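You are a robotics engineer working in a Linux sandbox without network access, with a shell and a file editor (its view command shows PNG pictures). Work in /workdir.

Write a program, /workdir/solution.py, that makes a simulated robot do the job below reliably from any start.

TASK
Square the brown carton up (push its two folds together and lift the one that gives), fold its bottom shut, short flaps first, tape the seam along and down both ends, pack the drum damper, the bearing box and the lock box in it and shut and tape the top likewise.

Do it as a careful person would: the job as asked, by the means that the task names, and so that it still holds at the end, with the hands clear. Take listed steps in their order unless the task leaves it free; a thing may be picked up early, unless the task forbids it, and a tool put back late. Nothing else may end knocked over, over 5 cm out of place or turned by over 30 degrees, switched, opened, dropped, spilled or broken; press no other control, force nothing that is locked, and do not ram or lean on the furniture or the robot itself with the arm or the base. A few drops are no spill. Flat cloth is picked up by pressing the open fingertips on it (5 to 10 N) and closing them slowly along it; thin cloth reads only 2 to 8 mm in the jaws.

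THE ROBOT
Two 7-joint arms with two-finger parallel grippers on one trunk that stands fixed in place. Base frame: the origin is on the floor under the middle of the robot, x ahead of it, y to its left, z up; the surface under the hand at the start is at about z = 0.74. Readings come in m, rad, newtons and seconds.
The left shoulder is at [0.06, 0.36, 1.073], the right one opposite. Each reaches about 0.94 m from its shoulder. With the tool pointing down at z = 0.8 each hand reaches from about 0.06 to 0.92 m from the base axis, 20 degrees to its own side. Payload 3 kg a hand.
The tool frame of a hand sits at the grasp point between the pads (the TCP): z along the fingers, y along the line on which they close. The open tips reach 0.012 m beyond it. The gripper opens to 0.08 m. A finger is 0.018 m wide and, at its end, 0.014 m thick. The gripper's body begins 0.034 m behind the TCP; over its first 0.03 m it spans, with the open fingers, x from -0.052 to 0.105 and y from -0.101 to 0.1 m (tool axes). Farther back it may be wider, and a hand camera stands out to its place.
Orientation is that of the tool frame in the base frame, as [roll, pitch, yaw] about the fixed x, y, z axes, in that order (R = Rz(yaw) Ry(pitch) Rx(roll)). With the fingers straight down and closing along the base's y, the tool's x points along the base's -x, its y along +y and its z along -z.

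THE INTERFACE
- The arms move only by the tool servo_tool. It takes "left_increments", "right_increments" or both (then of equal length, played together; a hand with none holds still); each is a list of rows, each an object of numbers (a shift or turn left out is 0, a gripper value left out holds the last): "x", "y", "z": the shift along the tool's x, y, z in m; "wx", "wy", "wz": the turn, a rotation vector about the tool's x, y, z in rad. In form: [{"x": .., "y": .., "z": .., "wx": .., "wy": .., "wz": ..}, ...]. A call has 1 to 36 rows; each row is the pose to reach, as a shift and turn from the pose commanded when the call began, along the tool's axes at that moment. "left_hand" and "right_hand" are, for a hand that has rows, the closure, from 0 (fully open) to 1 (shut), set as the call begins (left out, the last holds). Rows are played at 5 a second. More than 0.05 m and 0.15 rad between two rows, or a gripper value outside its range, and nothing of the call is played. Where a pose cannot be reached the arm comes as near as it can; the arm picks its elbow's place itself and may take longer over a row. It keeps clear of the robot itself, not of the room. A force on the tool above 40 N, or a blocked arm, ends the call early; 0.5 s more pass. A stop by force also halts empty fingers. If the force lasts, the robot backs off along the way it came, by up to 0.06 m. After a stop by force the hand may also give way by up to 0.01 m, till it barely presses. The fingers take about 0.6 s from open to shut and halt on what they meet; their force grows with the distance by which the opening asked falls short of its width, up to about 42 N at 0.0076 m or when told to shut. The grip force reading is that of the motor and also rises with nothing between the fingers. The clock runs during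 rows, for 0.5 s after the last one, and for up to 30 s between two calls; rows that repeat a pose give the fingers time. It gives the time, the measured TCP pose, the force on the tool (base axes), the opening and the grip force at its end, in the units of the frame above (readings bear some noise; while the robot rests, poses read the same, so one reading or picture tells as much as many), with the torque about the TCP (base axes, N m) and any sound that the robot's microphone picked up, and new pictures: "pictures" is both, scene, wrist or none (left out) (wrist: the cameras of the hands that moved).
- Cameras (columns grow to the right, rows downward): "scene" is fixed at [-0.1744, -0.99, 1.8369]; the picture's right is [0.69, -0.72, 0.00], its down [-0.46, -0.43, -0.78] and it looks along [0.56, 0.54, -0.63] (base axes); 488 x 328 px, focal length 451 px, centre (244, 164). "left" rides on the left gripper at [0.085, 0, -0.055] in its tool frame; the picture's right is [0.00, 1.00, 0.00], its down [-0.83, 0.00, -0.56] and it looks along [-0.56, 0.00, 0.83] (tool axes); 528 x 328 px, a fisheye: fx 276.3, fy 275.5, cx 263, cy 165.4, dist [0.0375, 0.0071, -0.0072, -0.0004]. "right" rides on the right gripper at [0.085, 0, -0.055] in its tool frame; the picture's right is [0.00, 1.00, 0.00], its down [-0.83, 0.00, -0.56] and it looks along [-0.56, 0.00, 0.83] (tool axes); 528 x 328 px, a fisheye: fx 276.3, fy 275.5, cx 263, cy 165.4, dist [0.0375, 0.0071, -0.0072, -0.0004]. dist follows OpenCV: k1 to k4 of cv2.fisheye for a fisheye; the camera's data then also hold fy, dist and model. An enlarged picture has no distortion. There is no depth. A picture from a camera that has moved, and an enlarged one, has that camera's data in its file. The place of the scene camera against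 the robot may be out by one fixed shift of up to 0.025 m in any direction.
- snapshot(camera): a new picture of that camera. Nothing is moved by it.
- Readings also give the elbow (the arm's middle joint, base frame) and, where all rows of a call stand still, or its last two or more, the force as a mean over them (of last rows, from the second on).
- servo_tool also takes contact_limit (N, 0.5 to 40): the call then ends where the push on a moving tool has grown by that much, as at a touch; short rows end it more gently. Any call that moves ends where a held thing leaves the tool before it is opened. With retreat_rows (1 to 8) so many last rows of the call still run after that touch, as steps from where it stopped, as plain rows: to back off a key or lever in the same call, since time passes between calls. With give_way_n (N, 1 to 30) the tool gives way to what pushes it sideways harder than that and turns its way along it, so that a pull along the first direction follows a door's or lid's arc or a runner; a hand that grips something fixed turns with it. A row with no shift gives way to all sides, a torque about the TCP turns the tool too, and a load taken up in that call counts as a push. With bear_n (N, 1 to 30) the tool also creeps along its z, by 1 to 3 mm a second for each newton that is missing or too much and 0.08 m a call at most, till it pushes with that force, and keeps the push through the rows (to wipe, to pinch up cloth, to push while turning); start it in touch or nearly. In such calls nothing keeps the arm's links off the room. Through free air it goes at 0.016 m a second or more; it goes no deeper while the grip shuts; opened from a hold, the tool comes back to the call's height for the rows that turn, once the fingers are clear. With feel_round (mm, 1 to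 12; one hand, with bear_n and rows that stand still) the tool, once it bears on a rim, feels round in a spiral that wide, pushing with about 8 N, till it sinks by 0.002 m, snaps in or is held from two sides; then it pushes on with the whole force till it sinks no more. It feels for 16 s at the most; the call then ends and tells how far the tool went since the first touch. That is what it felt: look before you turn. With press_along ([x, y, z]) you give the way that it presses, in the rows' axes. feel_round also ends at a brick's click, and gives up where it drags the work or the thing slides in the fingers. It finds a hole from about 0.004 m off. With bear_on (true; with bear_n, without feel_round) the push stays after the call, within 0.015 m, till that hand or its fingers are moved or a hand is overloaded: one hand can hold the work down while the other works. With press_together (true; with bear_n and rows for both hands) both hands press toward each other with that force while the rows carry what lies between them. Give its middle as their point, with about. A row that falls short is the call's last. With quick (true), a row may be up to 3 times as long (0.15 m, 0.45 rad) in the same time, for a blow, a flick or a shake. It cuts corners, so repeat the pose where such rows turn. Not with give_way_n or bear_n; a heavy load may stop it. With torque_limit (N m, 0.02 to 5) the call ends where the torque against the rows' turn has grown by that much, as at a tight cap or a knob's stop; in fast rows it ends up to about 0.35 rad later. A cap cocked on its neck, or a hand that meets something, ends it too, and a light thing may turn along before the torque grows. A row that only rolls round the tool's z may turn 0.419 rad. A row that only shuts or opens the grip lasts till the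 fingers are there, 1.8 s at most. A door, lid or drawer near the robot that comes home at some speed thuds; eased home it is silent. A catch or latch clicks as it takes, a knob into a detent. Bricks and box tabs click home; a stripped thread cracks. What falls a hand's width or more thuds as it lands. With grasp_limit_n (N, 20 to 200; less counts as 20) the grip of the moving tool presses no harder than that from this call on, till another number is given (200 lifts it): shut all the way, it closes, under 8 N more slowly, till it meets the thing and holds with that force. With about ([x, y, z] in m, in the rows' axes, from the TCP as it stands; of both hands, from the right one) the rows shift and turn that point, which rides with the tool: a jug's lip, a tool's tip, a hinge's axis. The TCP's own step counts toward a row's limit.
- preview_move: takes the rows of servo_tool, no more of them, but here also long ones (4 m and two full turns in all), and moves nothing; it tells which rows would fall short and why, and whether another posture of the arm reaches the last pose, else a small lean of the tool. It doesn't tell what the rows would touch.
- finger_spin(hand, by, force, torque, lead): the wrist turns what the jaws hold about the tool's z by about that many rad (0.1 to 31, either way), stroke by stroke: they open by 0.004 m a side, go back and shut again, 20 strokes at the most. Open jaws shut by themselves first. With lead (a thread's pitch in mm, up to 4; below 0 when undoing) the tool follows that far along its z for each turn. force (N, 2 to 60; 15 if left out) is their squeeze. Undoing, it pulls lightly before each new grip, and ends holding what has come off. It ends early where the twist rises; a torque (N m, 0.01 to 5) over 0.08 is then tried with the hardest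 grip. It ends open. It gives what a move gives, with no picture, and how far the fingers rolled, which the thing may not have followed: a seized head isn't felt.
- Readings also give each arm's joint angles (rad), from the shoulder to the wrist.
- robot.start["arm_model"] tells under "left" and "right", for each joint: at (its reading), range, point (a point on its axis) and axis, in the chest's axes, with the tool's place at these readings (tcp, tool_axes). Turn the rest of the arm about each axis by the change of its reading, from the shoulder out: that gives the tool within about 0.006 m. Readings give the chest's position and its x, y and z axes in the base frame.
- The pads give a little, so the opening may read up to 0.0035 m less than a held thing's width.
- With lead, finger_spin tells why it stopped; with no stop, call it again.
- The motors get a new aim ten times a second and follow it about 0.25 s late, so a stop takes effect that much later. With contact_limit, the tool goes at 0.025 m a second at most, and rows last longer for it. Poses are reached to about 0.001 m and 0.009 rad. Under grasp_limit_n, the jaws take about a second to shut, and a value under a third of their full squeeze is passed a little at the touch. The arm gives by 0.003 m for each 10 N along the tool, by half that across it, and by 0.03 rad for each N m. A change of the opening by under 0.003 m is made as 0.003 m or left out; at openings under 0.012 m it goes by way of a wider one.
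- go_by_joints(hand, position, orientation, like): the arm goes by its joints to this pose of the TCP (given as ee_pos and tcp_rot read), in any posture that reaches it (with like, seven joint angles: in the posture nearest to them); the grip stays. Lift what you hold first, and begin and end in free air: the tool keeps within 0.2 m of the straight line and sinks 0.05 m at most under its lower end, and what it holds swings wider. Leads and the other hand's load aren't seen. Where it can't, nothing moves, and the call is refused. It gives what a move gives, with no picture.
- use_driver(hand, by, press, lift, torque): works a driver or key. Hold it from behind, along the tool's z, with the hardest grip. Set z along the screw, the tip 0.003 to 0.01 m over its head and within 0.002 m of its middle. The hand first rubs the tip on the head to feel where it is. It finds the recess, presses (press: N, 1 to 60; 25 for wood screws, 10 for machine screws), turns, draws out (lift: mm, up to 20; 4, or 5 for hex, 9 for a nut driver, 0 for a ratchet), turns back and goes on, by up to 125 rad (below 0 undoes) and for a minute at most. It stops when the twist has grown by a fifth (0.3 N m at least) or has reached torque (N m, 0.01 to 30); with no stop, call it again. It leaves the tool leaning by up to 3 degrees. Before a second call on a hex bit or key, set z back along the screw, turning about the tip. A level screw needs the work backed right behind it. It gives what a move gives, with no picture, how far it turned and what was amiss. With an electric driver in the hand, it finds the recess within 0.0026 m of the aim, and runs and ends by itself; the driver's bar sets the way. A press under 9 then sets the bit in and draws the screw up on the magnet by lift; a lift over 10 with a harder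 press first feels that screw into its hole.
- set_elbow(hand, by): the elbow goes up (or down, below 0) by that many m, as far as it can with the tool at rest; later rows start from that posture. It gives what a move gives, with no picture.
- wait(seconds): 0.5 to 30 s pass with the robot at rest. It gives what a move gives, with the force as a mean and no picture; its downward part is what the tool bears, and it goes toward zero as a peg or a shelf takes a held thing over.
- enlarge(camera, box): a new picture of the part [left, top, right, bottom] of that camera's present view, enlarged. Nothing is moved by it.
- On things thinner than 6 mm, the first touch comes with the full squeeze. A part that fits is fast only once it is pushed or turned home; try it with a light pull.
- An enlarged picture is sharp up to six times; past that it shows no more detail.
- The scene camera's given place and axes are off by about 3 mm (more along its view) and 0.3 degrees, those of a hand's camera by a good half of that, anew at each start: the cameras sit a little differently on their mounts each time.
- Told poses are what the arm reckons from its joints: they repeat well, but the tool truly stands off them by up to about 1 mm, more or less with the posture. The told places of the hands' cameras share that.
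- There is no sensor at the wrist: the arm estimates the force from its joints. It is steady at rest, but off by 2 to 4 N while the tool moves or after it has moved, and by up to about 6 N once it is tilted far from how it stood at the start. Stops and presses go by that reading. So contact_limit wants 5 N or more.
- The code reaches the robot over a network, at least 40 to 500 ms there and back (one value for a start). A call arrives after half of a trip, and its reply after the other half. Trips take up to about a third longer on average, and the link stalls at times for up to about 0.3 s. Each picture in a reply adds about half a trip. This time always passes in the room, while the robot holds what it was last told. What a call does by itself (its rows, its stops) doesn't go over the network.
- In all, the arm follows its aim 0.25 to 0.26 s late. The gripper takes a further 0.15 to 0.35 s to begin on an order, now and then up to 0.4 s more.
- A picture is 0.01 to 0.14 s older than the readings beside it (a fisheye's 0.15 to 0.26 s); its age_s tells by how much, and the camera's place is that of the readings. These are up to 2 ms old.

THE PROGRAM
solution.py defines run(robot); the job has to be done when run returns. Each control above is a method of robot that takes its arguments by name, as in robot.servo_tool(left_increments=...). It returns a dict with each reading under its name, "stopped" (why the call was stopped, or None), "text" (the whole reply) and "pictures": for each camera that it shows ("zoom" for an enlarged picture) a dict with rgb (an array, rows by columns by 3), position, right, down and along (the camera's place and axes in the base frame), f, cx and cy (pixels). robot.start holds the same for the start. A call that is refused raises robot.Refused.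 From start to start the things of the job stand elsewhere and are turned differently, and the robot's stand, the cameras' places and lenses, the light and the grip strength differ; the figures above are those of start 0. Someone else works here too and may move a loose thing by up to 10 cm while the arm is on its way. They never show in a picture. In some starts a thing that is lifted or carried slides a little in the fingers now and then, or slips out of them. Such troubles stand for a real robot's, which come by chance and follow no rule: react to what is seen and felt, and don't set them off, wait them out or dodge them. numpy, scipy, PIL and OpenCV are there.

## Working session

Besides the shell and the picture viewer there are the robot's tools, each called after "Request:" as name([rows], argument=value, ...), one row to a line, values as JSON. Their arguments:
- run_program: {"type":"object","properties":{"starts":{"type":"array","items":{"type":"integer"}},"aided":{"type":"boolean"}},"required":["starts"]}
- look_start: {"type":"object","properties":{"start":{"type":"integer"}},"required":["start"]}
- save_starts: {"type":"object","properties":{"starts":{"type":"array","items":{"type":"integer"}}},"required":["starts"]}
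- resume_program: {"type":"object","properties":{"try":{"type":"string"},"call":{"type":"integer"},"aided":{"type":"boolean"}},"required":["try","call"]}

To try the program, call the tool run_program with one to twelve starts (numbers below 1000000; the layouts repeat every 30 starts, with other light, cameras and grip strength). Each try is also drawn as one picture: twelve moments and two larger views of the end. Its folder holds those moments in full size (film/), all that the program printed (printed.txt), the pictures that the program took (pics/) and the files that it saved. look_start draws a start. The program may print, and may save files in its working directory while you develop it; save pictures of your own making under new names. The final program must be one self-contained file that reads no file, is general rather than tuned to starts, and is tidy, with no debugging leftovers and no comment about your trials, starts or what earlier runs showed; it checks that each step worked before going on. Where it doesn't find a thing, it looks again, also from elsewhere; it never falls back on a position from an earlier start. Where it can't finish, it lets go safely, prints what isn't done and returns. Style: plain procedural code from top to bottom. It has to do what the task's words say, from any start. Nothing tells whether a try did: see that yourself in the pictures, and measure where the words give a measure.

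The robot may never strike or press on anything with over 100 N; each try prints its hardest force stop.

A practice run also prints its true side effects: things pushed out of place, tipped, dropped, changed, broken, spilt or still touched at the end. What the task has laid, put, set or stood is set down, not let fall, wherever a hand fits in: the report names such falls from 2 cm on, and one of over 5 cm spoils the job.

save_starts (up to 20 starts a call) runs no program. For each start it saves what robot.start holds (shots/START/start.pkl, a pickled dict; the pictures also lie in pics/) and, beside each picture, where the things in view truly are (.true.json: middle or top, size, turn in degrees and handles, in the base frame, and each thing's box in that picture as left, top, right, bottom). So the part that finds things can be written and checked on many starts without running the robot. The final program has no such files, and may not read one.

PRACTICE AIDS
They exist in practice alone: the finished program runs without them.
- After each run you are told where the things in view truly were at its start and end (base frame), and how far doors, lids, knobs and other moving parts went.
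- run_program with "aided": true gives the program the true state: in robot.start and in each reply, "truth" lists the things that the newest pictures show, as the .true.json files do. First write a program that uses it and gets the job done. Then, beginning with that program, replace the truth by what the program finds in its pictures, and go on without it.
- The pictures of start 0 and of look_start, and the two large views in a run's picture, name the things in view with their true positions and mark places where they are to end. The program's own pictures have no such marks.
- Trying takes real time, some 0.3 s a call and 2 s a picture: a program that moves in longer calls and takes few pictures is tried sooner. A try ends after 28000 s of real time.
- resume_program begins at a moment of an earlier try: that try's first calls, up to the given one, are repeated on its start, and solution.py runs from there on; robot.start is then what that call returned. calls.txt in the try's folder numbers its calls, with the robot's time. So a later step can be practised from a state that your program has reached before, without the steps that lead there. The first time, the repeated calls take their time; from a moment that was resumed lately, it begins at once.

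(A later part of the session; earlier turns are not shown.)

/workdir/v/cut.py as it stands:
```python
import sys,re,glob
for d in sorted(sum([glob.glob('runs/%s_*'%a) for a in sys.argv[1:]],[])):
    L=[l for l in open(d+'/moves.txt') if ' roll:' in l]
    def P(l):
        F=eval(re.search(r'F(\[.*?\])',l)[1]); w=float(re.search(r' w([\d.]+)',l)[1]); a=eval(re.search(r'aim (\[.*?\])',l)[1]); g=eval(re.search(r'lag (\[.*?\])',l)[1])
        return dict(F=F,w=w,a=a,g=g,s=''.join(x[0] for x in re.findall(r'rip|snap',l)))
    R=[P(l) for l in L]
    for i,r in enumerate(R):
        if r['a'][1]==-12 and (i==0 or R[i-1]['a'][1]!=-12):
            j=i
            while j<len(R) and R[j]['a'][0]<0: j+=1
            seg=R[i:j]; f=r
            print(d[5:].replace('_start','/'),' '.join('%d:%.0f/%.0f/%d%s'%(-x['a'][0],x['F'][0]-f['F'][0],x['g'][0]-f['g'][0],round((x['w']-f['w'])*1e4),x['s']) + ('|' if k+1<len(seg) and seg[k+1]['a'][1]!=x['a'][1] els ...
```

Request:
run_program(starts=[131,133,134,135,136,137,138,139], aided=true)

```text
start 131: the program ran to its end; ended at 922 s after 380 calls; force stops 0; side effects: drum damper was let fall 3 cm into its place; bearing box was let fall 4 cm into its place; picture: runs/080_start131/film.png
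truly, at the start (base frame, m): brown carton middle [0.717, -0.159, 0.742], turned -111.0 degrees; drum damper middle [0.785, 0.017, 0.753], turned -6.0 degrees; brown carton inside top [0.676, -0.143, 0.818], turned -111.0 degrees; bearing box middle [0.704, 0.188, 0.752], turned -74.0 degrees; lock box middle [0.861, 0.112, 0.759], turned -16.0 degrees; brown carton back bottom flap middle [0.581, -0.268, 0.751], turned to 0.0 degrees (shut 90.0, open 0.0); brown carton right bottom flap middle [0.574, -0.297, 0.744], turned to -0.0 degrees (shut 90.0, open 0.0); brown carton front bottom flap middle [0.634, -0.127, 0.742], turned to 0.0 degrees (shut 90.0, open 0.0); brown carton back wall middle [0.664, -0.299, 0.751], turned to 178.0 degrees (shut 90.0, open 0.0); brown carton left bottom flap middle [0.648, -0.101, 0.748], turned to 0.0 degrees (shut 90.0, open 0.0); brown carton left wall middle [0.728, -0.131, 0.748], turned to 2.0 degrees (shut 90.0, open 0.0); brown carton back top flap middle [0.748, -0.33, 0.751], turned to 0.0 degrees (shut 90.0, open 0.0); brown carton front top flap middle [0.8, -0.19, 0.742], turned to 0.0 degrees (shut 90.0, open 0.0); brown carton left top flap middle [0.807, -0.161, 0.748], turned to 0.0 degrees (shut 90.0, open 0.0)
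truly, at the end (base frame, m): brown carton middle [0.659, 0.017, 0.792], turned -1.0 degrees; brown carton front top flap middle [0.659, -0.021, 0.843], turned to 90.2 degrees (shut 90.0, open 0.0); brown carton back top flap middle [0.66, -0.098, 0.843], turned to 89.9 degrees (shut 90.0, open 0.0); brown carton left top flap middle [0.591, -0.057, 0.839], turned to 89.9 degrees (shut 90.0, open 0.0); brown carton back wall middle [0.659, -0.136, 0.792], turned to 91.5 degrees (shut 90.0, open 0.0); brown carton right top flap middle [0.728, -0.062, 0.839], turned to 89.9 degrees (shut 90.0, open 0.0); brown carton left wall middle [0.553, -0.057, 0.792], turned to 88.5 degrees (shut 90.0, open 0.0); brown carton right wall middle [0.766, -0.062, 0.792], turned to 88.5 degrees (shut 90.0, open 0.0)
truly, parts that move: brown carton back bottom flap turns from 90 (shut) to 0 (open) degrees: 0 at the start, -0.2 to 90.3 on the way, 90 at the end; brown carton right bottom flap turns from 90 (shut) to 0 (open) degrees: -0 at the start, -0 to 118.9 on the way, 89.7 at the end; brown carton front bottom flap turns from 90 (shut) to 0 (open) degrees: 0 at the start, 0 to 90.3 on the way, 90 at the end; brown carton back wall turns from 90 (shut) to 0 (open) degrees: 178 at the start, 45 to 178 on the way, 91.5 at the end; brown carton left bottom flap turns from 90 (shut) to 0 (open) degrees: 0 at the start, 0 to 118.5 on the way, 89.7 at the end; brown carton left wall turns from 90 (shut) to 0 (open) degrees: 2 at the start, 2 to 135 on the way, 88.5 at the end; brown carton back top flap turns from 90 (shut) to 0 (open) degrees: 0 at the start, -132.3 to 90.3 on the way, 89.9 at the end; brown carton front top flap turns from 90 (shut) to 0 (open) degrees: 0 at the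 start, -132 to 90.3 on the way, 90.2 at the end
The carton is packed and taped at the bottom and the top.

start 133: the program ran to its end; ended at 919 s after 440 calls; force stops 0; side effects: bearing box was let fall 3 cm into its place; picture: runs/080_start133/film.png
truly, at the start (base frame, m): brown carton middle [0.744, -0.111, 0.742], turned -96.0 degrees; drum damper middle [0.643, 0.063, 0.753], turned -1.0 degrees; brown carton inside top [0.7, -0.106, 0.818], turned -96.0 degrees; bearing box middle [0.621, 0.185, 0.752], turned -97.0 degrees; lock box middle [0.759, 0.219, 0.759], turned 8.0 degrees; brown carton back bottom flap middle [0.639, -0.25, 0.751], turned to 0.0 degrees (shut 90.0, open 0.0); brown carton right bottom flap middle [0.64, -0.28, 0.744], turned to -0.0 degrees (shut 90.0, open 0.0); brown carton back wall middle [0.728, -0.26, 0.751], turned to 178.0 degrees (shut 90.0, open 0.0); brown carton right wall middle [0.724, -0.29, 0.744], turned to 2.0 degrees (shut 90.0, open 0.0); brown carton front bottom flap middle [0.656, -0.101, 0.742], turned to 0.0 degrees (shut 90.0, open 0.0); brown carton back top flap middle [0.816, -0.269, 0.751], turned to 0.0 degrees (shut 90.0, open 0.0); brown carton right top flap middle [0.809, -0.299, 0.744], turned to -0.0 degrees (shut 90.0, open 0.0); brown carton left bottom flap middle [0.663, -0.071, 0.748], turned to 0.0 degrees (shut 90.0, open 0.0); brown carton left wall middle [0.747, -0.081, 0.748], turned to 2.0 degrees (shut 90.0, open 0.0); brown carton front top flap middle [0.832, -0.12, 0.742], turned to 0.0 degrees (shut 90.0, open 0.0); brown carton left top flap middle [0.832, -0.09, 0.748], turned to 0.0 degrees (shut 90.0, open 0.0)
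truly, at the end (base frame, m): brown carton middle [0.66, -0.01, 0.792], turned -4.0 degrees; brown carton back top flap middle [0.659, -0.126, 0.843], turned to 90.0 degrees (shut 90.0, open 0.0); brown carton front top flap middle [0.658, -0.048, 0.843], turned to 90.2 degrees (shut 90.0, open 0.0); brown carton left top flap middle [0.59, -0.081, 0.839], turned to 89.9 degrees (shut 90.0, open 0.0); brown carton back wall middle [0.657, -0.164, 0.792], turned to 92.4 degrees (shut 90.0, open 0.0); brown carton right top flap middle [0.727, -0.092, 0.839], turned to 89.9 degrees (shut 90.0, open 0.0); brown carton left wall middle [0.552, -0.08, 0.792], turned to 87.6 degrees (shut 90.0, open 0.0); brown carton right wall middle [0.765, -0.093, 0.792], turned to 87.6 degrees (shut 90.0, open 0.0)
truly, parts that move: brown carton back bottom flap turns from 90 (shut) to 0 (open) degrees: 0 at the start, 0 to 90.3 on the way, 90 at the end; brown carton right bottom flap turns from 90 (shut) to 0 (open) degrees: -0 at the start, -0 to 119.4 on the way, 89.7 at the end; brown carton back wall turns from 90 (shut) to 0 (open) degrees: 178 at the start, 45 to 178 on the way, 92.4 at the end; brown carton right wall turns from 90 (shut) to 0 (open) degrees: 2 at the start, 2 to 135 on the way, 87.6 at the end; brown carton front bottom flap turns from 90 (shut) to 0 (open) degrees: 0 at the start, 0 to 90.3 on the way, 90 at the end; brown carton back top flap turns from 90 (shut) to 0 (open) degrees: 0 at the start, -130.7 to 90.3 on the way, 90 at the end; brown carton right top flap turns from 90 (shut) to 0 (open) degrees: -0 at the start, -0 to 90 on the way, 89.9 at the end; brown carton left bottom flap turns from 90 (shut) to 0 (open) degrees: 0 at the start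, 0 to 119.6 on the way, 89.7 at the end
planting the lock box under the flap
The carton is packed and taped at the bottom and the top.

start 134: the program ran to its end; ended at 730 s after 359 calls; force stops 0; side effects: drum damper was let fall 3 cm into its place; bearing box was let fall 2 cm into its place; picture: runs/080_start134/film.png
truly, at the start (base frame, m): brown carton middle [0.676, -0.136, 0.742], turned -78.0 degrees; drum damper middle [0.716, 0.013, 0.753], turned -2.0 degrees; brown carton inside top [0.633, -0.146, 0.818], turned -78.0 degrees; bearing box middle [0.657, 0.199, 0.752], turned -57.0 degrees; lock box middle [0.818, 0.191, 0.759], turned -10.0 degrees; brown carton back bottom flap middle [0.621, -0.302, 0.751], turned to 0.0 degrees (shut 90.0, open 0.0); brown carton front bottom flap middle [0.589, -0.155, 0.742], turned to 0.0 degrees (shut 90.0, open 0.0); brown carton left bottom flap middle [0.587, -0.125, 0.748], turned to 0.0 degrees (shut 90.0, open 0.0); brown carton right bottom flap middle [0.631, -0.33, 0.744], turned to -0.0 degrees (shut 90.0, open 0.0); brown carton back wall middle [0.708, -0.283, 0.751], turned to 178.0 degrees (shut 90.0, open 0.0); brown carton left wall middle [0.67, -0.107, 0.748], turned to 2.0 degrees (shut 90.0, open 0.0); brown carton right wall middle [0.714, -0.312, 0.744], turned to 2.0 degrees (shut 90.0, open 0.0); brown carton back top flap middle [0.795, -0.264, 0.751], turned to 0.0 degrees (shut 90.0, open 0.0); brown carton front top flap middle [0.763, -0.118, 0.742], turned to 0.0 degrees (shut 90.0, open 0.0); brown carton left top flap middle [0.753, -0.089, 0.748], turned to 0.0 degrees (shut 90.0, open 0.0)
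truly, at the end (base frame, m): brown carton middle [0.658, -0.007, 0.792], turned -2.0 degrees; brown carton back top flap middle [0.658, -0.122, 0.843], turned to 89.9 degrees (shut 90.0, open 0.0); brown carton front top flap middle [0.657, -0.045, 0.843], turned to 90.2 degrees (shut 90.0, open 0.0); brown carton left top flap middle [0.589, -0.081, 0.839], turned to 89.9 degrees (shut 90.0, open 0.0); brown carton back wall middle [0.657, -0.16, 0.792], turned to 91.2 degrees (shut 90.0, open 0.0); brown carton right top flap middle [0.726, -0.086, 0.839], turned to 89.9 degrees (shut 90.0, open 0.0); brown carton left wall middle [0.551, -0.081, 0.792], turned to 88.8 degrees (shut 90.0, open 0.0); brown carton right wall middle [0.764, -0.087, 0.792], turned to 88.8 degrees (shut 90.0, open 0.0)
truly, parts that move: brown carton back bottom flap turns from 90 (shut) to 0 (open) degrees: 0 at the start, -0.2 to 90.3 on the way, 90 at the end; brown carton front bottom flap turns from 90 (shut) to 0 (open) degrees: 0 at the start, 0 to 90.3 on the way, 90 at the end; brown carton left bottom flap turns from 90 (shut) to 0 (open) degrees: 0 at the start, 0 to 117 on the way, 89.7 at the end; brown carton right bottom flap turns from 90 (shut) to 0 (open) degrees: -0 at the start, -0 to 118 on the way, 89.7 at the end; brown carton back wall turns from 90 (shut) to 0 (open) degrees: 178 at the start, 45 to 178 on the way, 91.2 at the end; brown carton left wall turns from 90 (shut) to 0 (open) degrees: 2 at the start, 2 to 135 on the way, 88.8 at the end; brown carton right wall turns from 90 (shut) to 0 (open) degrees: 2 at the start, 2 to 135 on the way, 88.8 at the end; brown carton back top flap turns from 90 (shut) to 0 (open) degrees: 0 at the start, -135.5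 to 90.3 on the way, 89.9 at the end
The carton is packed and taped at the bottom and the top.

start 135: the program ran to its end; ended at 975 s after 488 calls; force stops 0; side effects: drum damper was let fall 3 cm into its place; bearing box was let fall 3 cm into its place; picture: runs/080_start135/film.png
truly, at the start (base frame, m): brown carton middle [0.767, -0.164, 0.742], turned -126.0 degrees; drum damper middle [0.674, 0.041, 0.753], turned 9.0 degrees; brown carton inside top [0.731, -0.138, 0.818], turned -126.0 degrees; bearing box middle [0.613, 0.206, 0.752], turned -109.0 degrees; lock box middle [0.718, 0.207, 0.759], turned 1.0 degrees; brown carton back bottom flap middle [0.607, -0.233, 0.751], turned to 0.0 degrees (shut 90.0, open 0.0); brown carton right bottom flap middle [0.592, -0.259, 0.744], turned to -0.0 degrees (shut 90.0, open 0.0); brown carton back wall middle [0.679, -0.285, 0.751], turned to 178.0 degrees (shut 90.0, open 0.0); brown carton right wall middle [0.661, -0.31, 0.744], turned to 2.0 degrees (shut 90.0, open 0.0); brown carton right top flap middle [0.73, -0.359, 0.744], turned to -0.0 degrees (shut 90.0, open 0.0); brown carton back top flap middle [0.751, -0.337, 0.751], turned to 0.0 degrees (shut 90.0, open 0.0); brown carton front bottom flap middle [0.695, -0.112, 0.742], turned to 0.0 degrees (shut 90.0, open 0.0); brown carton left bottom flap middle [0.716, -0.09, 0.748], turned to 0.0 degrees (shut 90.0, open 0.0); brown carton left wall middle [0.785, -0.14, 0.748], turned to 2.0 degrees (shut 90.0, open 0.0); brown carton front top flap middle [0.839, -0.216, 0.742], turned to 0.0 degrees (shut 90.0, open 0.0); brown carton left top flap middle [0.854, -0.19, 0.748], turned to 0.0 degrees (shut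 90.0, open 0.0)
truly, at the end (base frame, m): brown carton middle [0.658, -0.012, 0.792], turned -2.0 degrees; brown carton back top flap middle [0.66, -0.127, 0.843], turned to 90.0 degrees (shut 90.0, open 0.0); brown carton front top flap middle [0.656, -0.05, 0.843], turned to 90.2 degrees (shut 90.0, open 0.0); brown carton left top flap middle [0.589, -0.084, 0.839], turned to 89.9 degrees (shut 90.0, open 0.0); brown carton back wall middle [0.658, -0.165, 0.792], turned to 92.5 degrees (shut 90.0, open 0.0); brown carton right top flap middle [0.727, -0.093, 0.839], turned to 89.9 degrees (shut 90.0, open 0.0); brown carton left wall middle [0.551, -0.084, 0.792], turned to 87.5 degrees (shut 90.0, open 0.0); brown carton right wall middle [0.765, -0.093, 0.792], turned to 87.5 degrees (shut 90.0, open 0.0)
truly, parts that move: brown carton back bottom flap turns from 90 (shut) to 0 (open) degrees: 0 at the start, -0.2 to 90.3 on the way, 90 at the end; brown carton right bottom flap turns from 90 (shut) to 0 (open) degrees: -0 at the start, -0 to 118.3 on the way, 89.7 at the end; brown carton back wall turns from 90 (shut) to 0 (open) degrees: 178 at the start, 45 to 178 on the way, 92.5 at the end; brown carton right wall turns from 90 (shut) to 0 (open) degrees: 2 at the start, 2 to 135 on the way, 87.5 at the end; brown carton right top flap turns from 90 (shut) to 0 (open) degrees: -0 at the start, -0.5 to 90 on the way, 89.9 at the end; brown carton back top flap turns from 90 (shut) to 0 (open) degrees: 0 at the start, -131.7 to 90.3 on the way, 90 at the end; brown carton front bottom flap turns from 90 (shut) to 0 (open) degrees: 0 at the start, 0 to 90.3 on the way, 90 at the end; brown carton left bottom flap turns from 90 (shut) to 0 (open)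 degrees: 0 at the start, 0 to 118 on the way, 89.7 at the end
planting the lock box under the flap
The carton is packed and taped at the bottom and the top.

start 136: the program ran to its end; ended at 811 s after 373 calls; force stops 0; side effects: drum damper was let fall 3 cm into its place; bearing box was let fall 3 cm into its place; picture: runs/080_start136/film.png
truly, at the start (base frame, m): brown carton middle [0.654, -0.086, 0.742], turned -76.0 degrees; drum damper middle [0.75, 0.08, 0.753], turned 11.0 degrees; brown carton inside top [0.61, -0.097, 0.818], turned -76.0 degrees; bearing box middle [0.649, 0.2, 0.752], turned -95.0 degrees; lock box middle [0.752, 0.232, 0.759], turned -30.0 degrees; brown carton back bottom flap middle [0.603, -0.253, 0.751], turned to 0.0 degrees (shut 90.0, open 0.0); brown carton back wall middle [0.69, -0.231, 0.751], turned to 178.0 degrees (shut 90.0, open 0.0); brown carton front bottom flap middle [0.567, -0.107, 0.742], turned to 0.0 degrees (shut 90.0, open 0.0); brown carton left bottom flap middle [0.564, -0.077, 0.748], turned to 0.0 degrees (shut 90.0, open 0.0); brown carton back top flap middle [0.776, -0.21, 0.751], turned to 0.0 degrees (shut 90.0, open 0.0); brown carton left wall middle [0.646, -0.057, 0.748], turned to 2.0 degrees (shut 90.0, open 0.0); brown carton left top flap middle [0.729, -0.036, 0.748], turned to 0.0 degrees (shut 90.0, open 0.0); brown carton front top flap middle [0.74, -0.064, 0.742], turned to 0.0 degrees (shut 90.0, open 0.0)
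truly, at the end (base frame, m): brown carton middle [0.663, -0.008, 0.792], turned -2.0 degrees; brown carton back top flap middle [0.663, -0.123, 0.843], turned to 89.8 degrees (shut 90.0, open 0.0); brown carton front top flap middle [0.661, -0.046, 0.843], turned to 90.2 degrees (shut 90.0, open 0.0); brown carton left top flap middle [0.594, -0.081, 0.839], turned to 89.9 degrees (shut 90.0, open 0.0); brown carton back wall middle [0.662, -0.162, 0.792], turned to 92.0 degrees (shut 90.0, open 0.0); brown carton right top flap middle [0.731, -0.089, 0.839], turned to 89.9 degrees (shut 90.0, open 0.0); brown carton left wall middle [0.555, -0.081, 0.792], turned to 88.0 degrees (shut 90.0, open 0.0); brown carton right wall middle [0.769, -0.089, 0.792], turned to 88.0 degrees (shut 90.0, open 0.0)
truly, parts that move: brown carton back bottom flap turns from 90 (shut) to 0 (open) degrees: 0 at the start, -0.2 to 90.1 on the way, 90 at the end; brown carton back wall turns from 90 (shut) to 0 (open) degrees: 178 at the start, 45 to 178 on the way, 92 at the end; brown carton front bottom flap turns from 90 (shut) to 0 (open) degrees: 0 at the start, 0 to 90.3 on the way, 90 at the end; brown carton left bottom flap turns from 90 (shut) to 0 (open) degrees: 0 at the start, 0 to 118.6 on the way, 89.7 at the end; brown carton back top flap turns from 90 (shut) to 0 (open) degrees: 0 at the start, -128.7 to 90.3 on the way, 89.8 at the end; brown carton left wall turns from 90 (shut) to 0 (open) degrees: 2 at the start, 2 to 135 on the way, 88 at the end; brown carton left top flap turns from 90 (shut) to 0 (open) degrees: 0 at the start, 0 to 90 on the way, 89.9 at the end; brown carton front top flap turns from 90 (shut) to 0 (open) degrees: 0 at the start, -132.5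 to 90.3 on the way, 90.2 at the end
The carton is packed and taped at the bottom and the top.

start 137: the program ran to its end; ended at 776 s after 405 calls; force stops 0; side effects: bearing box was let fall 3 cm into its place; picture: runs/080_start137/film.png
truly, at the start (base frame, m): brown carton middle [0.719, -0.174, 0.742], turned -78.0 degrees; drum damper middle [0.754, 0.09, 0.753], turned 17.0 degrees; brown carton inside top [0.675, -0.184, 0.818], turned -78.0 degrees; bearing box middle [0.706, 0.2, 0.752], turned -96.0 degrees; lock box middle [0.886, 0.18, 0.759], turned -8.0 degrees; brown carton back bottom flap middle [0.664, -0.339, 0.751], turned to 0.0 degrees (shut 90.0, open 0.0); brown carton front bottom flap middle [0.632, -0.193, 0.742], turned to 0.0 degrees (shut 90.0, open 0.0); brown carton back wall middle [0.751, -0.32, 0.751], turned to 178.0 degrees (shut 90.0, open 0.0); brown carton left bottom flap middle [0.629, -0.163, 0.748], turned to 0.0 degrees (shut 90.0, open 0.0); brown carton left wall middle [0.712, -0.145, 0.748], turned to 2.0 degrees (shut 90.0, open 0.0); brown carton back top flap middle [0.838, -0.302, 0.751], turned to 0.0 degrees (shut 90.0, open 0.0); brown carton front top flap middle [0.806, -0.155, 0.742], turned to 0.0 degrees (shut 90.0, open 0.0); brown carton left top flap middle [0.795, -0.126, 0.748], turned to 0.0 degrees (shut 90.0, open 0.0); red tape gun middle [0.736, -0.541, 0.769], turned 3.0 degrees
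truly, at the end (base frame, m): brown carton middle [0.662, -0.008, 0.792], turned -3.0 degrees; brown carton back top flap middle [0.662, -0.124, 0.843], turned to 89.9 degrees (shut 90.0, open 0.0); brown carton front top flap middle [0.66, -0.047, 0.843], turned to 90.2 degrees (shut 90.0, open 0.0); brown carton left top flap middle [0.592, -0.08, 0.839], turned to 89.9 degrees (shut 90.0, open 0.0); brown carton back wall middle [0.66, -0.162, 0.792], turned to 92.5 degrees (shut 90.0, open 0.0); brown carton right top flap middle [0.729, -0.091, 0.839], turned to 89.9 degrees (shut 90.0, open 0.0); brown carton left wall middle [0.554, -0.079, 0.792], turned to 87.5 degrees (shut 90.0, open 0.0); brown carton right wall middle [0.767, -0.091, 0.792], turned to 87.5 degrees (shut 90.0, open 0.0); red tape gun middle [0.741, -0.54, 0.769], turned 3.0 degrees
truly, parts that move: brown carton back bottom flap turns from 90 (shut) to 0 (open) degrees: 0 at the start, -0.2 to 90.1 on the way, 90 at the end; brown carton front bottom flap turns from 90 (shut) to 0 (open) degrees: 0 at the start, 0 to 90.3 on the way, 90 at the end; brown carton back wall turns from 90 (shut) to 0 (open) degrees: 178 at the start, 45 to 178 on the way, 92.5 at the end; brown carton left bottom flap turns from 90 (shut) to 0 (open) degrees: 0 at the start, 0 to 118.1 on the way, 89.7 at the end; brown carton left wall turns from 90 (shut) to 0 (open) degrees: 2 at the start, 2 to 135 on the way, 87.5 at the end; brown carton back top flap turns from 90 (shut) to 0 (open) degrees: 0 at the start, -135.6 to 90.3 on the way, 89.9 at the end; brown carton front top flap turns from 90 (shut) to 0 (open) degrees: 0 at the start, -127.4 to 90.3 on the way, 90.2 at the end; brown carton left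 top flap turns from 90 (shut) to 0 (open) degrees: 0 at the start, 0 to 90 on the way, 89.9 at the end
The carton is packed and taped at the bottom and the top.

start 138: the program ran to its end; ended at 776 s after 380 calls; force stops 0; side effects: drum damper was let fall 3 cm into its place; bearing box was let fall 3 cm into its place; lock box was let fall 2 cm into its place; picture: runs/080_start138/film.png
truly, at the start (base frame, m): brown carton middle [0.71, -0.167, 0.742], turned -97.0 degrees; drum damper middle [0.752, 0.071, 0.753], turned -37.0 degrees; brown carton inside top [0.666, -0.162, 0.818], turned -97.0 degrees; bearing box middle [0.597, 0.061, 0.752], turned -100.0 degrees; lock box middle [0.749, 0.206, 0.759], turned -23.0 degrees; brown carton back bottom flap middle [0.602, -0.304, 0.751], turned to 0.0 degrees (shut 90.0, open 0.0); brown carton front bottom flap middle [0.622, -0.156, 0.742], turned to 0.0 degrees (shut 90.0, open 0.0); brown carton left bottom flap middle [0.63, -0.126, 0.748], turned to 0.0 degrees (shut 90.0, open 0.0); brown carton left wall middle [0.714, -0.137, 0.748], turned to 2.0 degrees (shut 90.0, open 0.0); brown carton back wall middle [0.691, -0.316, 0.751], turned to 178.0 degrees (shut 90.0, open 0.0); brown carton left top flap middle [0.798, -0.148, 0.748], turned to 0.0 degrees (shut 90.0, open 0.0)
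truly, at the end (base frame, m): brown carton middle [0.658, -0.007, 0.792], turned -3.0 degrees; brown carton back top flap middle [0.657, -0.122, 0.843], turned to 89.9 degrees (shut 90.0, open 0.0); brown carton front top flap middle [0.656, -0.045, 0.843], turned to 90.2 degrees (shut 90.0, open 0.0); brown carton left top flap middle [0.588, -0.079, 0.839], turned to 89.9 degrees (shut 90.0, open 0.0); brown carton back wall middle [0.655, -0.16, 0.792], turned to 91.9 degrees (shut 90.0, open 0.0); brown carton right top flap middle [0.725, -0.088, 0.839], turned to 89.9 degrees (shut 90.0, open 0.0); brown carton left wall middle [0.55, -0.078, 0.792], turned to 88.1 degrees (shut 90.0, open 0.0); brown carton right wall middle [0.764, -0.089, 0.792], turned to 88.1 degrees (shut 90.0, open 0.0)
truly, parts that move: brown carton back bottom flap turns from 90 (shut) to 0 (open) degrees: 0 at the start, -0.3 to 90.3 on the way, 90 at the end; brown carton front bottom flap turns from 90 (shut) to 0 (open) degrees: 0 at the start, 0 to 90.3 on the way, 90 at the end; brown carton left bottom flap turns from 90 (shut) to 0 (open) degrees: 0 at the start, 0 to 118.6 on the way, 89.7 at the end; brown carton left wall turns from 90 (shut) to 0 (open) degrees: 2 at the start, 2 to 135 on the way, 88.1 at the end; brown carton back wall turns from 90 (shut) to 0 (open) degrees: 178 at the start, 45 to 178 on the way, 91.9 at the end; brown carton left top flap turns from 90 (shut) to 0 (open) degrees: 0 at the start, 0 to 90 on the way, 89.9 at the end; brown carton back top flap turns from 90 (shut) to 0 (open) degrees: 0 at the start, -134.4 to 90.2 on the way, 89.9 at the end; brown carton front top flap turns from 90 (shut) to 0 (open) degrees: 0 at the start, -129.2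 to 90.3 on the way, 90.2 at the end
The carton is packed and taped at the bottom and the top.

start 139: the program ran to its end; ended at 910 s after 444 calls; force stops 0; side effects: drum damper was let fall 3 cm into its place; bearing box was let fall 3 cm into its place; picture: runs/080_start139/film.png
truly, at the start (base frame, m): brown carton middle [0.653, -0.234, 0.742], turned -64.0 degrees; drum damper middle [0.67, -0.067, 0.753], turned 6.0 degrees; brown carton inside top [0.613, -0.254, 0.818], turned -64.0 degrees; bearing box middle [0.657, 0.088, 0.752], turned -50.0 degrees; lock box middle [0.87, -0.05, 0.759], turned -1.0 degrees; brown carton back bottom flap middle [0.639, -0.408, 0.751], turned to 0.0 degrees (shut 90.0, open 0.0); brown carton front bottom flap middle [0.573, -0.273, 0.742], turned to 0.0 degrees (shut 90.0, open 0.0); brown carton left bottom flap middle [0.563, -0.244, 0.748], turned to 0.0 degrees (shut 90.0, open 0.0); brown carton back wall middle [0.718, -0.369, 0.751], turned to 178.0 degrees (shut 90.0, open 0.0); brown carton left wall middle [0.639, -0.207, 0.748], turned to 2.0 degrees (shut 90.0, open 0.0); brown carton back top flap middle [0.798, -0.33, 0.751], turned to 0.0 degrees (shut 90.0, open 0.0)
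truly, at the end (base frame, m): brown carton middle [0.66, -0.01, 0.792], turned -3.0 degrees; brown carton back top flap middle [0.658, -0.126, 0.843], turned to 89.9 degrees (shut 90.0, open 0.0); brown carton front top flap middle [0.658, -0.048, 0.843], turned to 90.1 degrees (shut 90.0, open 0.0); brown carton left top flap middle [0.59, -0.082, 0.839], turned to 89.8 degrees (shut 90.0, open 0.0); brown carton back wall middle [0.656, -0.164, 0.792], turned to 91.8 degrees (shut 90.0, open 0.0); brown carton right top flap middle [0.727, -0.092, 0.839], turned to 89.8 degrees (shut 90.0, open 0.0); brown carton left wall middle [0.551, -0.081, 0.792], turned to 88.2 degrees (shut 90.0, open 0.0); brown carton right wall middle [0.765, -0.093, 0.792], turned to 88.2 degrees (shut 90.0, open 0.0)
truly, parts that move: brown carton back bottom flap turns from 90 (shut) to 0 (open) degrees: 0 at the start, -0.1 to 90.3 on the way, 90 at the end; brown carton front bottom flap turns from 90 (shut) to 0 (open) degrees: 0 at the start, 0 to 90.3 on the way, 90 at the end; brown carton left bottom flap turns from 90 (shut) to 0 (open) degrees: 0 at the start, 0 to 117.4 on the way, 89.7 at the end; brown carton back wall turns from 90 (shut) to 0 (open) degrees: 178 at the start, 45 to 178 on the way, 91.8 at the end; brown carton left wall turns from 90 (shut) to 0 (open) degrees: 2 at the start, 2 to 135 on the way, 88.2 at the end; brown carton back top flap turns from 90 (shut) to 0 (open) degrees: 0 at the start, -132.4 to 90.3 on the way, 89.9 at the end; brown carton left top flap turns from 90 (shut) to 0 (open) degrees: 0 at the start, -0.7 to 90 on the way, 89.8 at the end; brown carton front top flap turns from 90 (shut) to 0 (open) degrees: 0 at the start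, -129.7 to 90.3 on the way, 90.1 at the end
planting the lock box under the flap
The carton is packed and taped at the bottom and the top.
```

```bash
cd /workdir && ls && wc -l p1_base.py p2_see.py p3_job.py && cat p1_base.py
```

```text
aid.py
brief.sh
dbg.py
e0.txt
e1.py
e1.txt
e10.py
e11.py
e12.py
e13.py
e14.py
e15.py
e16.py
e17.py
e18.py
e19.py
e2.py
e3.py
e4.py
e5.py
e6.py
e7.py
e8.py
e9.py
ev.py
evp.py
fake.py
final_v1.py
gun.py
kin.py
lib.py
m.png
mk.sh
mk2.sh
mk3.py
mk4.py
mkx.py
mont.py
ov.py
p1_base.py
p2_old.py
p2_see.py
p3_job.py
p3_job_047.py
p3_job_048b.py
pics
plant.py
runs
shots
solution.py
start0
t1.py
t2.py
v
vis.py
x1.py
x2.py
x3.py
x4.py
x5.py
  269 p1_base.py
  277 p2_see.py
  983 p3_job.py
 1529 total
"""Square up a flat carton, shut and tape its bottom, pack three parts, shut and tape its top.

Lengths are in m and angles in degrees. Poses are 4 x 4 matrices in the base frame.
"""
import re
from contextlib import suppress
from types import SimpleNamespace

import cv2
import numpy as np
from scipy.spatial.transform import Rotation

X, Y, Z = np.eye(3)
HANDS = ("left", "right")
SIDE = {"left": 1, "right": -1}
TABLE = 0.74

# The carton: inner length and width, wall height, flap length, board thickness.
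LENGTH, WIDTH, WALL, FLAP, BOARD = 0.21, 0.15, 0.101, 0.076, 0.0035

DAMPER, BEARING, LOCK = "drum damper", "bearing box", "lock box"
PARTS = {DAMPER: (0.166, 0.026, 0.027), BEARING: (0.056, 0.056, 0.024), LOCK: (0.09, 0.05, 0.038)}

# The tape gun's frame lies on the table under its middle, x toward its roller.
GUN_HANDLE = 0.022
GUN_GRIP = np.array([-0.041, -0.017, 0.029])
GUN_ROLLER = np.array([0.141, -0.0505, 0.029])
GUN_HUB = np.array([0.038, 0.008, 0.058])

S = SimpleNamespace()  # the robot, its last reply, the commanded poses and what has been seen


class NotDone(Exception):
    """A step could not be finished."""


def must(worked, trouble):
    if not worked:
        raise NotDone(trouble)


# ---------------------------------------------------------------- geometry

def unit(v):
    return np.asarray(v, float) / np.linalg.norm(v)


def sin(angle):
    return np.sin(np.radians(angle))


def cos(angle):
    return np.cos(np.radians(angle))


def wrap(angle, period=360):
    return (angle + period / 2) % period - period / 2


def bearing_of(v):
    return np.degrees(np.arctan2(v[1], v[0]))


def rot(axis, angle):
    return Rotation.from_rotvec(unit(axis) * np.radians(angle)).as_matrix()


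def pose(place=(0, 0, 0), axes=np.eye(3)):
    T = np.eye(4)
    T[:3, :3], T[:3, 3] = axes, place
    return T


def on_table(x, y, yaw=0):
    return pose([x, y, TABLE], rot(Z, yaw))


def inv(T):
    return pose(-T[:3, :3].T @ T[:3, 3], T[:3, :3].T)


def at(T, points):
    return np.asarray(points, float) @ T[:3, :3].T + T[:3, 3]


def shifted(T, shift):
    return pose(T[:3, 3] + shift, T[:3, :3])


def raised(T, height):
    return shifted(T, Z * height)


def turn_between(A, B):
    return Rotation.from_matrix(A[:3, :3].T @ B[:3, :3]).as_rotvec()


def apart(A, B):
    return np.linalg.norm(A[:3, 3] - B[:3, 3]), np.degrees(np.linalg.norm(turn_between(A, B)))


def blend(A, B, s):
    turn = Rotation.from_rotvec(s * turn_between(A, B)).as_matrix()
    return pose(A[:3, 3] + s * (B[:3, 3] - A[:3, 3]), A[:3, :3] @ turn)


def corners(low, high):
    return np.array([(x, y, z) for x in (low[0], high[0]) for y in (low[1], high[1]) for z in (low[2], high[2])])


def downward(heading, tilt=0):
    """Tool axes with the fingers down, the camera toward heading and the wrist leaning away from it by tilt."""
    return rot(Z, heading) @ rot(Y, -tilt) @ np.diag([1.0, -1.0, -1.0])


def fingertip(place, axes, edge):
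    """The tool pose that puts a fingertip edge at place: +1 is the camera's side, -1 the other."""
    return pose(place, axes) @ pose([-0.008 * edge, 0, -0.012])


def shoulder(hand):
    return np.array([0.06, 0.36 * SIDE[hand], 1.073])


def azimuth(hand, T):
    return bearing_of(at(T, [0, 0, -0.21]) - shoulder(hand))


def wrist_roll(hand, T):
    """About how far the last joint is turned at T; it has room from -209 to 119."""
    x, y = T[:3, 0], T[:3, 1]
    return wrap(SIDE[hand] * (bearing_of([x[0] - y[1], x[1] + y[0]]) - azimuth(hand, T)) - 135) - 45


def heading_of(hand, T):
    """The camera's heading, counted within the range that the wrist can roll through."""
    return azimuth(hand, T) + SIDE[hand] * (wrist_roll(hand, T) + 180)


def in_reach(hand, T, stretch=0.695):
    """Whether the arm gets to T with room left in its wrist and no more stretch than that from shoulder to wrist."""
    x, y, z = at(inv(T), shoulder(hand))
    out = (at(T, [0, 0, -0.21]) - shoulder(hand))[:2]
    lean = np.degrees(np.arcsin(T[:2, 2] @ unit(out)))
    return np.hypot(np.hypot(x, y) - 0.088, z + 0.21) < stretch and -190 < wrist_roll(hand, T) < 90 and lean < 150 * np.linalg.norm(out) - 46


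# ---------------------------------------------------------------- moving

def reading(hand, name):
    return np.array(S.reply[f"{hand}_{name}"])


def measured(hand):
    return pose(reading(hand, "ee_pos"), Rotation.from_euler("xyz", reading(hand, "tcp_rot")).as_matrix())


def jaws(hand):
    return float(reading(hand, "gripper_width"))


def row_to(start, T):
    values = [*at(inv(start), T[:3, 3]), *turn_between(start, T)]
    return dict(zip(("x", "y", "z", "wx", "wy", "wz"), map(float, values)))


def rows_through(ways, step, turn):
    """Poses at most step and turn apart that take each hand through its way, all hands in time with each other."""
    legs = max(map(len, ways.values()))
    ways = {hand: [S.aim[hand]] + way + [way[-1]] * (legs - len(way)) for hand, way in ways.items()}
    rows = []
    for i in range(legs):
        count = max(1, int(np.ceil(max(np.max(np.divide(apart(way[i], way[i + 1]), (step, turn))) for way in ways.values()))))
        rows += [{hand: blend(way[i], way[i + 1], (k + 1) / count) for hand, way in ways.items()} for k in range(count)]
    return rows


def play(rows, options):
    """Play the rows in one call. Returns whether all hands got to the last one. A stop also ends the push of a resting hand."""
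    increments = {f"{hand}_increments": [row_to(S.aim[hand], row[hand]) for row in rows] for hand in rows[0]}
    S.reply = S.robot.servo_tool(**increments, **options)
    S.sounds += re.findall(r"\b(?:rip|snap)\b", S.reply["text"])
    if S.reply["stopped"]:
        S.aim = {hand: measured(hand) for hand in HANDS}
        return False
    arrived = True
    for hand, T in rows[-1].items():
        distance, angle = apart(T, measured(hand))
        allowed = 0.005 if f"{hand} hand out of reach" in S.reply["text"] else 0.012
        short = distance > allowed + 0.0006 * np.linalg.norm(reading(hand, "contact_force")) or angle > 5
        S.aim[hand] = measured(hand) if short else T
        arrived = arrived and not short
    return arrived


def move(left=None, right=None, step=0.04, turn=8.0, rest=0, opening=None, **options):
    """Take the hands through their poses together. Returns whether they went all the way.

    A single row at which the arms would come too near each other is left out.
    """
    ways = {hand: way if isinstance(way, list) else [way] for hand, way in zip(HANDS, (left, right)) if way is not None}
    for hand, width in (opening or {}).items():
        ways.setdefault(hand, [S.aim[hand]])
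        options[f"{hand}_hand"] = float(np.clip(1 - width / 0.08, 0, 1))
    rows, left_out, S.sounds = rows_through(ways, step, turn), 0, []
    rows += rows[-1:] * rest
    while rows:
        if play(rows[:36], options):
            rows = rows[36:]
            continue
        near = re.search(r"row (\d+): the arm would meet", S.reply["text"])
        if not near or left_out == 3:
            return False
        rows, left_out = rows[int(near[1]):] or rows[-1:], left_out + 1
        rows = rows_through({hand: [row[hand] for row in rows] for hand in ways}, 0.045, 8.2)
    return True


def go(left=None, right=None, **options):
    must(move(left, right, **options), f"a hand was held up ({S.reply['stopped'] or 'it fell short'})")


def set_jaws(hand, width):
    move(opening={hand: width}, rest=4)
    return jaws(hand)


def way_to(hand, T, start=None):
    """Poses on a straight line to T that roll the wrist round the side where it has room."""
    start = S.aim[hand] if start is None else start
    first, last = heading_of(hand, start), heading_of(hand, T)
    A, B = start @ pose(axes=rot(Z, first)), T @ pose(axes=rot(Z, last))
    return [blend(A, B, s) @ pose(axes=rot(Z, -first - s * (last - first))) for s in np.linspace(0, 1, 7)[1:]]


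def travel(left=None, right=None, **options):
    """Take the hands through free air; an arm that runs out of room in a joint changes its posture and goes on."""
    goals = {hand: T for hand, T in zip(HANDS, (left, right)) if T is not None}
    if not move(**{hand: way_to(hand, T) for hand, T in goals.items()}, **options):
        must(not S.reply["stopped"], f"a hand was held up ({S.reply['stopped']})")
        straighten(goals)
        go(**{hand: way_to(hand, T) for hand, T in goals.items()}, **options)


def lift_to(height, hands=HANDS):
    """Draw the hands straight up, if they are lower."""
    ways = {hand: raised(S.aim[hand], height - S.aim[hand][2, 3]) for hand in hands if S.aim[hand][2, 3] < height - 0.005}
    if ways:
        move(**ways)


def back_off():
    """Draw both hands back from whatever they bear on, and up."""
    move(*(raised(S.aim[hand] @ pose([0, 0, -0.04]), 0.03) for hand in HANDS))
    lift_to(1.05)


def straighten(hands=HANDS):
    """Bring the arms back to their plain posture, in which all joints have room. The hands must be in free air."""
    for hand in hands:
        joints, T = reading(hand, "joint angles"), S.aim[hand]
        if abs(joints[2]) > 0.35 or abs(joints[4]) > 1.6:
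            plain = np.radians([-SIDE[hand] * azimuth(hand, T), 20, 0, 105, 0, 55, wrist_roll(hand, T)])
            with suppress(S.robot.Refused):
                S.reply = S.robot.go_by_joints(hand=hand, position=T[:3, 3].tolist(), like=plain.tolist(),
                                               orientation=Rotation.from_matrix(T[:3, :3]).as_euler("xyz").tolist())
                S.aim[hand] = measured(hand)
```

```bash
cd /workdir && python3 v/cut.py 080 2>&1 | tail -30; grep "tape #\|  ! " runs/080*/seen.txt | cut -c1-220 | head -50
```

```text
080/131 124:-4/-1/0 122:-5/-2/0r| 117:-6/-3/0r| 116:-7/-3/0r 121:-0/-0/0 121:-3/-2/3s 121:-2/-1/3
080/131 124:-2/-1/0 122:-4/-2/0r| 117:-6/-4/0r| 116:-9/-4/0rsr 121:-1/-0/0 121:-3/-2/0s 121:-3/-2/3
080/133 124:-2/-0/0 122:-1/-0/0 120:-4/-2/0 118:-8/-2/0r| 117:-9/-3/0r| 116:-8/-3/0r 121:-1/0/0 121:-7/-3/0s 121:-7/-3/0
080/133 124:-3/-3/0r| 117:-7/-4/0r| 116:-8/-4/0rsr 121:-1/-0/0 121:-2/-1/0s 121:-3/-1/0
080/134 124:-2/0/0 122:-4/-1/0r| 117:-5/-1/0r| 116:-8/-2/0r 121:-1/1/0 121:-5/-1/0s 121:-4/-1/0
080/134 124:-2/1/0 122:-4/-1/0r| 117:-8/-3/0r| 116:-7/-3/0rsr 121:-2/1/0 121:-5/-1/0s 121:-4/-1/0
080/135 124:-3/-0/0r| 117:-6/-2/0r| 116:-5/-2/0r 121:0/0/0 121:-3/-0/0s 121:-3/-0/0
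080/135 124:-4/-2/0r| 117:-7/-2/0r| 116:-7/-3/0rsr 121:-1/1/0 121:-5/-2/0s 121:-5/-1/0
080/136 124:-4/-1/0r| 117:-5/-2/0r| 116:-7/-3/0r 121:1/-0/0 121:-2/-1/0s 121:-2/-1/0
080/136 124:-3/-1/0r| 117:-5/-2/0r| 116:-8/-3/0rsr 121:-0/1/0 121:-3/-0/0s 121:-3/-0/0
080/137 124:-1/-0/0 122:-0/0/0 120:-4/-1/0 118:-7/-2/0r| 117:-8/-3/0r| 116:-8/-3/0r 121:-1/0/0 121:-6/-2/3s 121:-5/-2/3
080/137 124:-2/-0/0 122:-7/-2/0r| 117:-8/-3/0r| 116:-9/-4/0rsr 121:-1/-0/0 121:-4/-2/0s 121:-3/-2/0
080/138 124:-2/-1/0 122:-3/-1/0 120:-6/-1/0r| 117:-7/-3/0r| 116:-6/-3/0r 121:-1/-1/0 121:-4/-2/0s 121:-4/-2/0
080/138 124:-0/0/0 122:-4/-1/0r| 117:-5/-2/0r| 116:-6/-3/0rsr 121:-2/1/0 121:-2/-2/0s 121:-2/-1/0
080/139 124:-2/-0/0 122:-2/-0/0 120:-5/-2/0r| 117:-6/-2/0r| 116:-8/-2/0r 121:-1/1/0 121:-5/-3/0s 121:-5/-3/0
080/139 124:0/0/0 122:-4/-1/0r| 117:-7/-2/0r| 116:-8/-3/0rsr 121:-2/0/0 121:-4/-2/0s 121:-4/-2/0
runs/080_start131/seen.txt:  ! #26 ['set_down:766', 'make_ready:793'] stopped in row 8 (left hand): the held thing left the tool; the commanded pose is now the measured one
runs/080_start131/seen.txt:   tape #198 True .################........... ###############............. 
runs/080_start131/seen.txt:   tape #380 True .########################### ###########################. 
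runs/080_start133/seen.txt:   tape #175 True ################............ ##############.............. 
runs/080_start133/seen.txt:   tape #440 True ###########################. #########################... 
runs/080_start134/seen.txt:   tape #178 True ################............ #################........... 
runs/080_start134/seen.txt:   tape #359 True ###########################. ############################ 
runs/080_start135/seen.txt:  ! #131 ['bring_gun:1327', 'fetch_gun:1443'] stopped in row 22 (right hand): the held thing left the tool; the commanded pose is now the measured one
runs/080_start135/seen.txt:   tape #241 True .################........... ###############............. 
runs/080_start135/seen.txt:   tape #488 True .##########################. ##########################.. 
runs/080_start136/seen.txt:   tape #194 True ###############............. ################............ 
runs/080_start136/seen.txt:   tape #373 True ##########################.. ############################ 
runs/080_start137/seen.txt:  ! #153 ['withdraw_gun:1345', 'tape_seam:1472'] stopped in row 25 (right hand): the held thing left the tool; the commanded pose is now the measured one
runs/080_start137/seen.txt:   tape #198 True .###############............ ###############............. 
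runs/080_start137/seen.txt:  ! #313 ['bring_gun:1327', 'fetch_gun:1443'] stopped in row 7 (right hand): the held thing left the tool; the commanded pose is now the measured one
runs/080_start137/seen.txt:   tape #405 True ###########################. ##########################.. 
runs/080_start138/seen.txt:   tape #200 True ###############............. ###############............. 
runs/080_start138/seen.txt:   tape #380 True .#########################.. ##########################.. 
runs/080_start139/seen.txt:   tape #196 True ################............ ###############............. 
runs/080_start139/seen.txt:   tape #444 True ###########################. #########################... 
```

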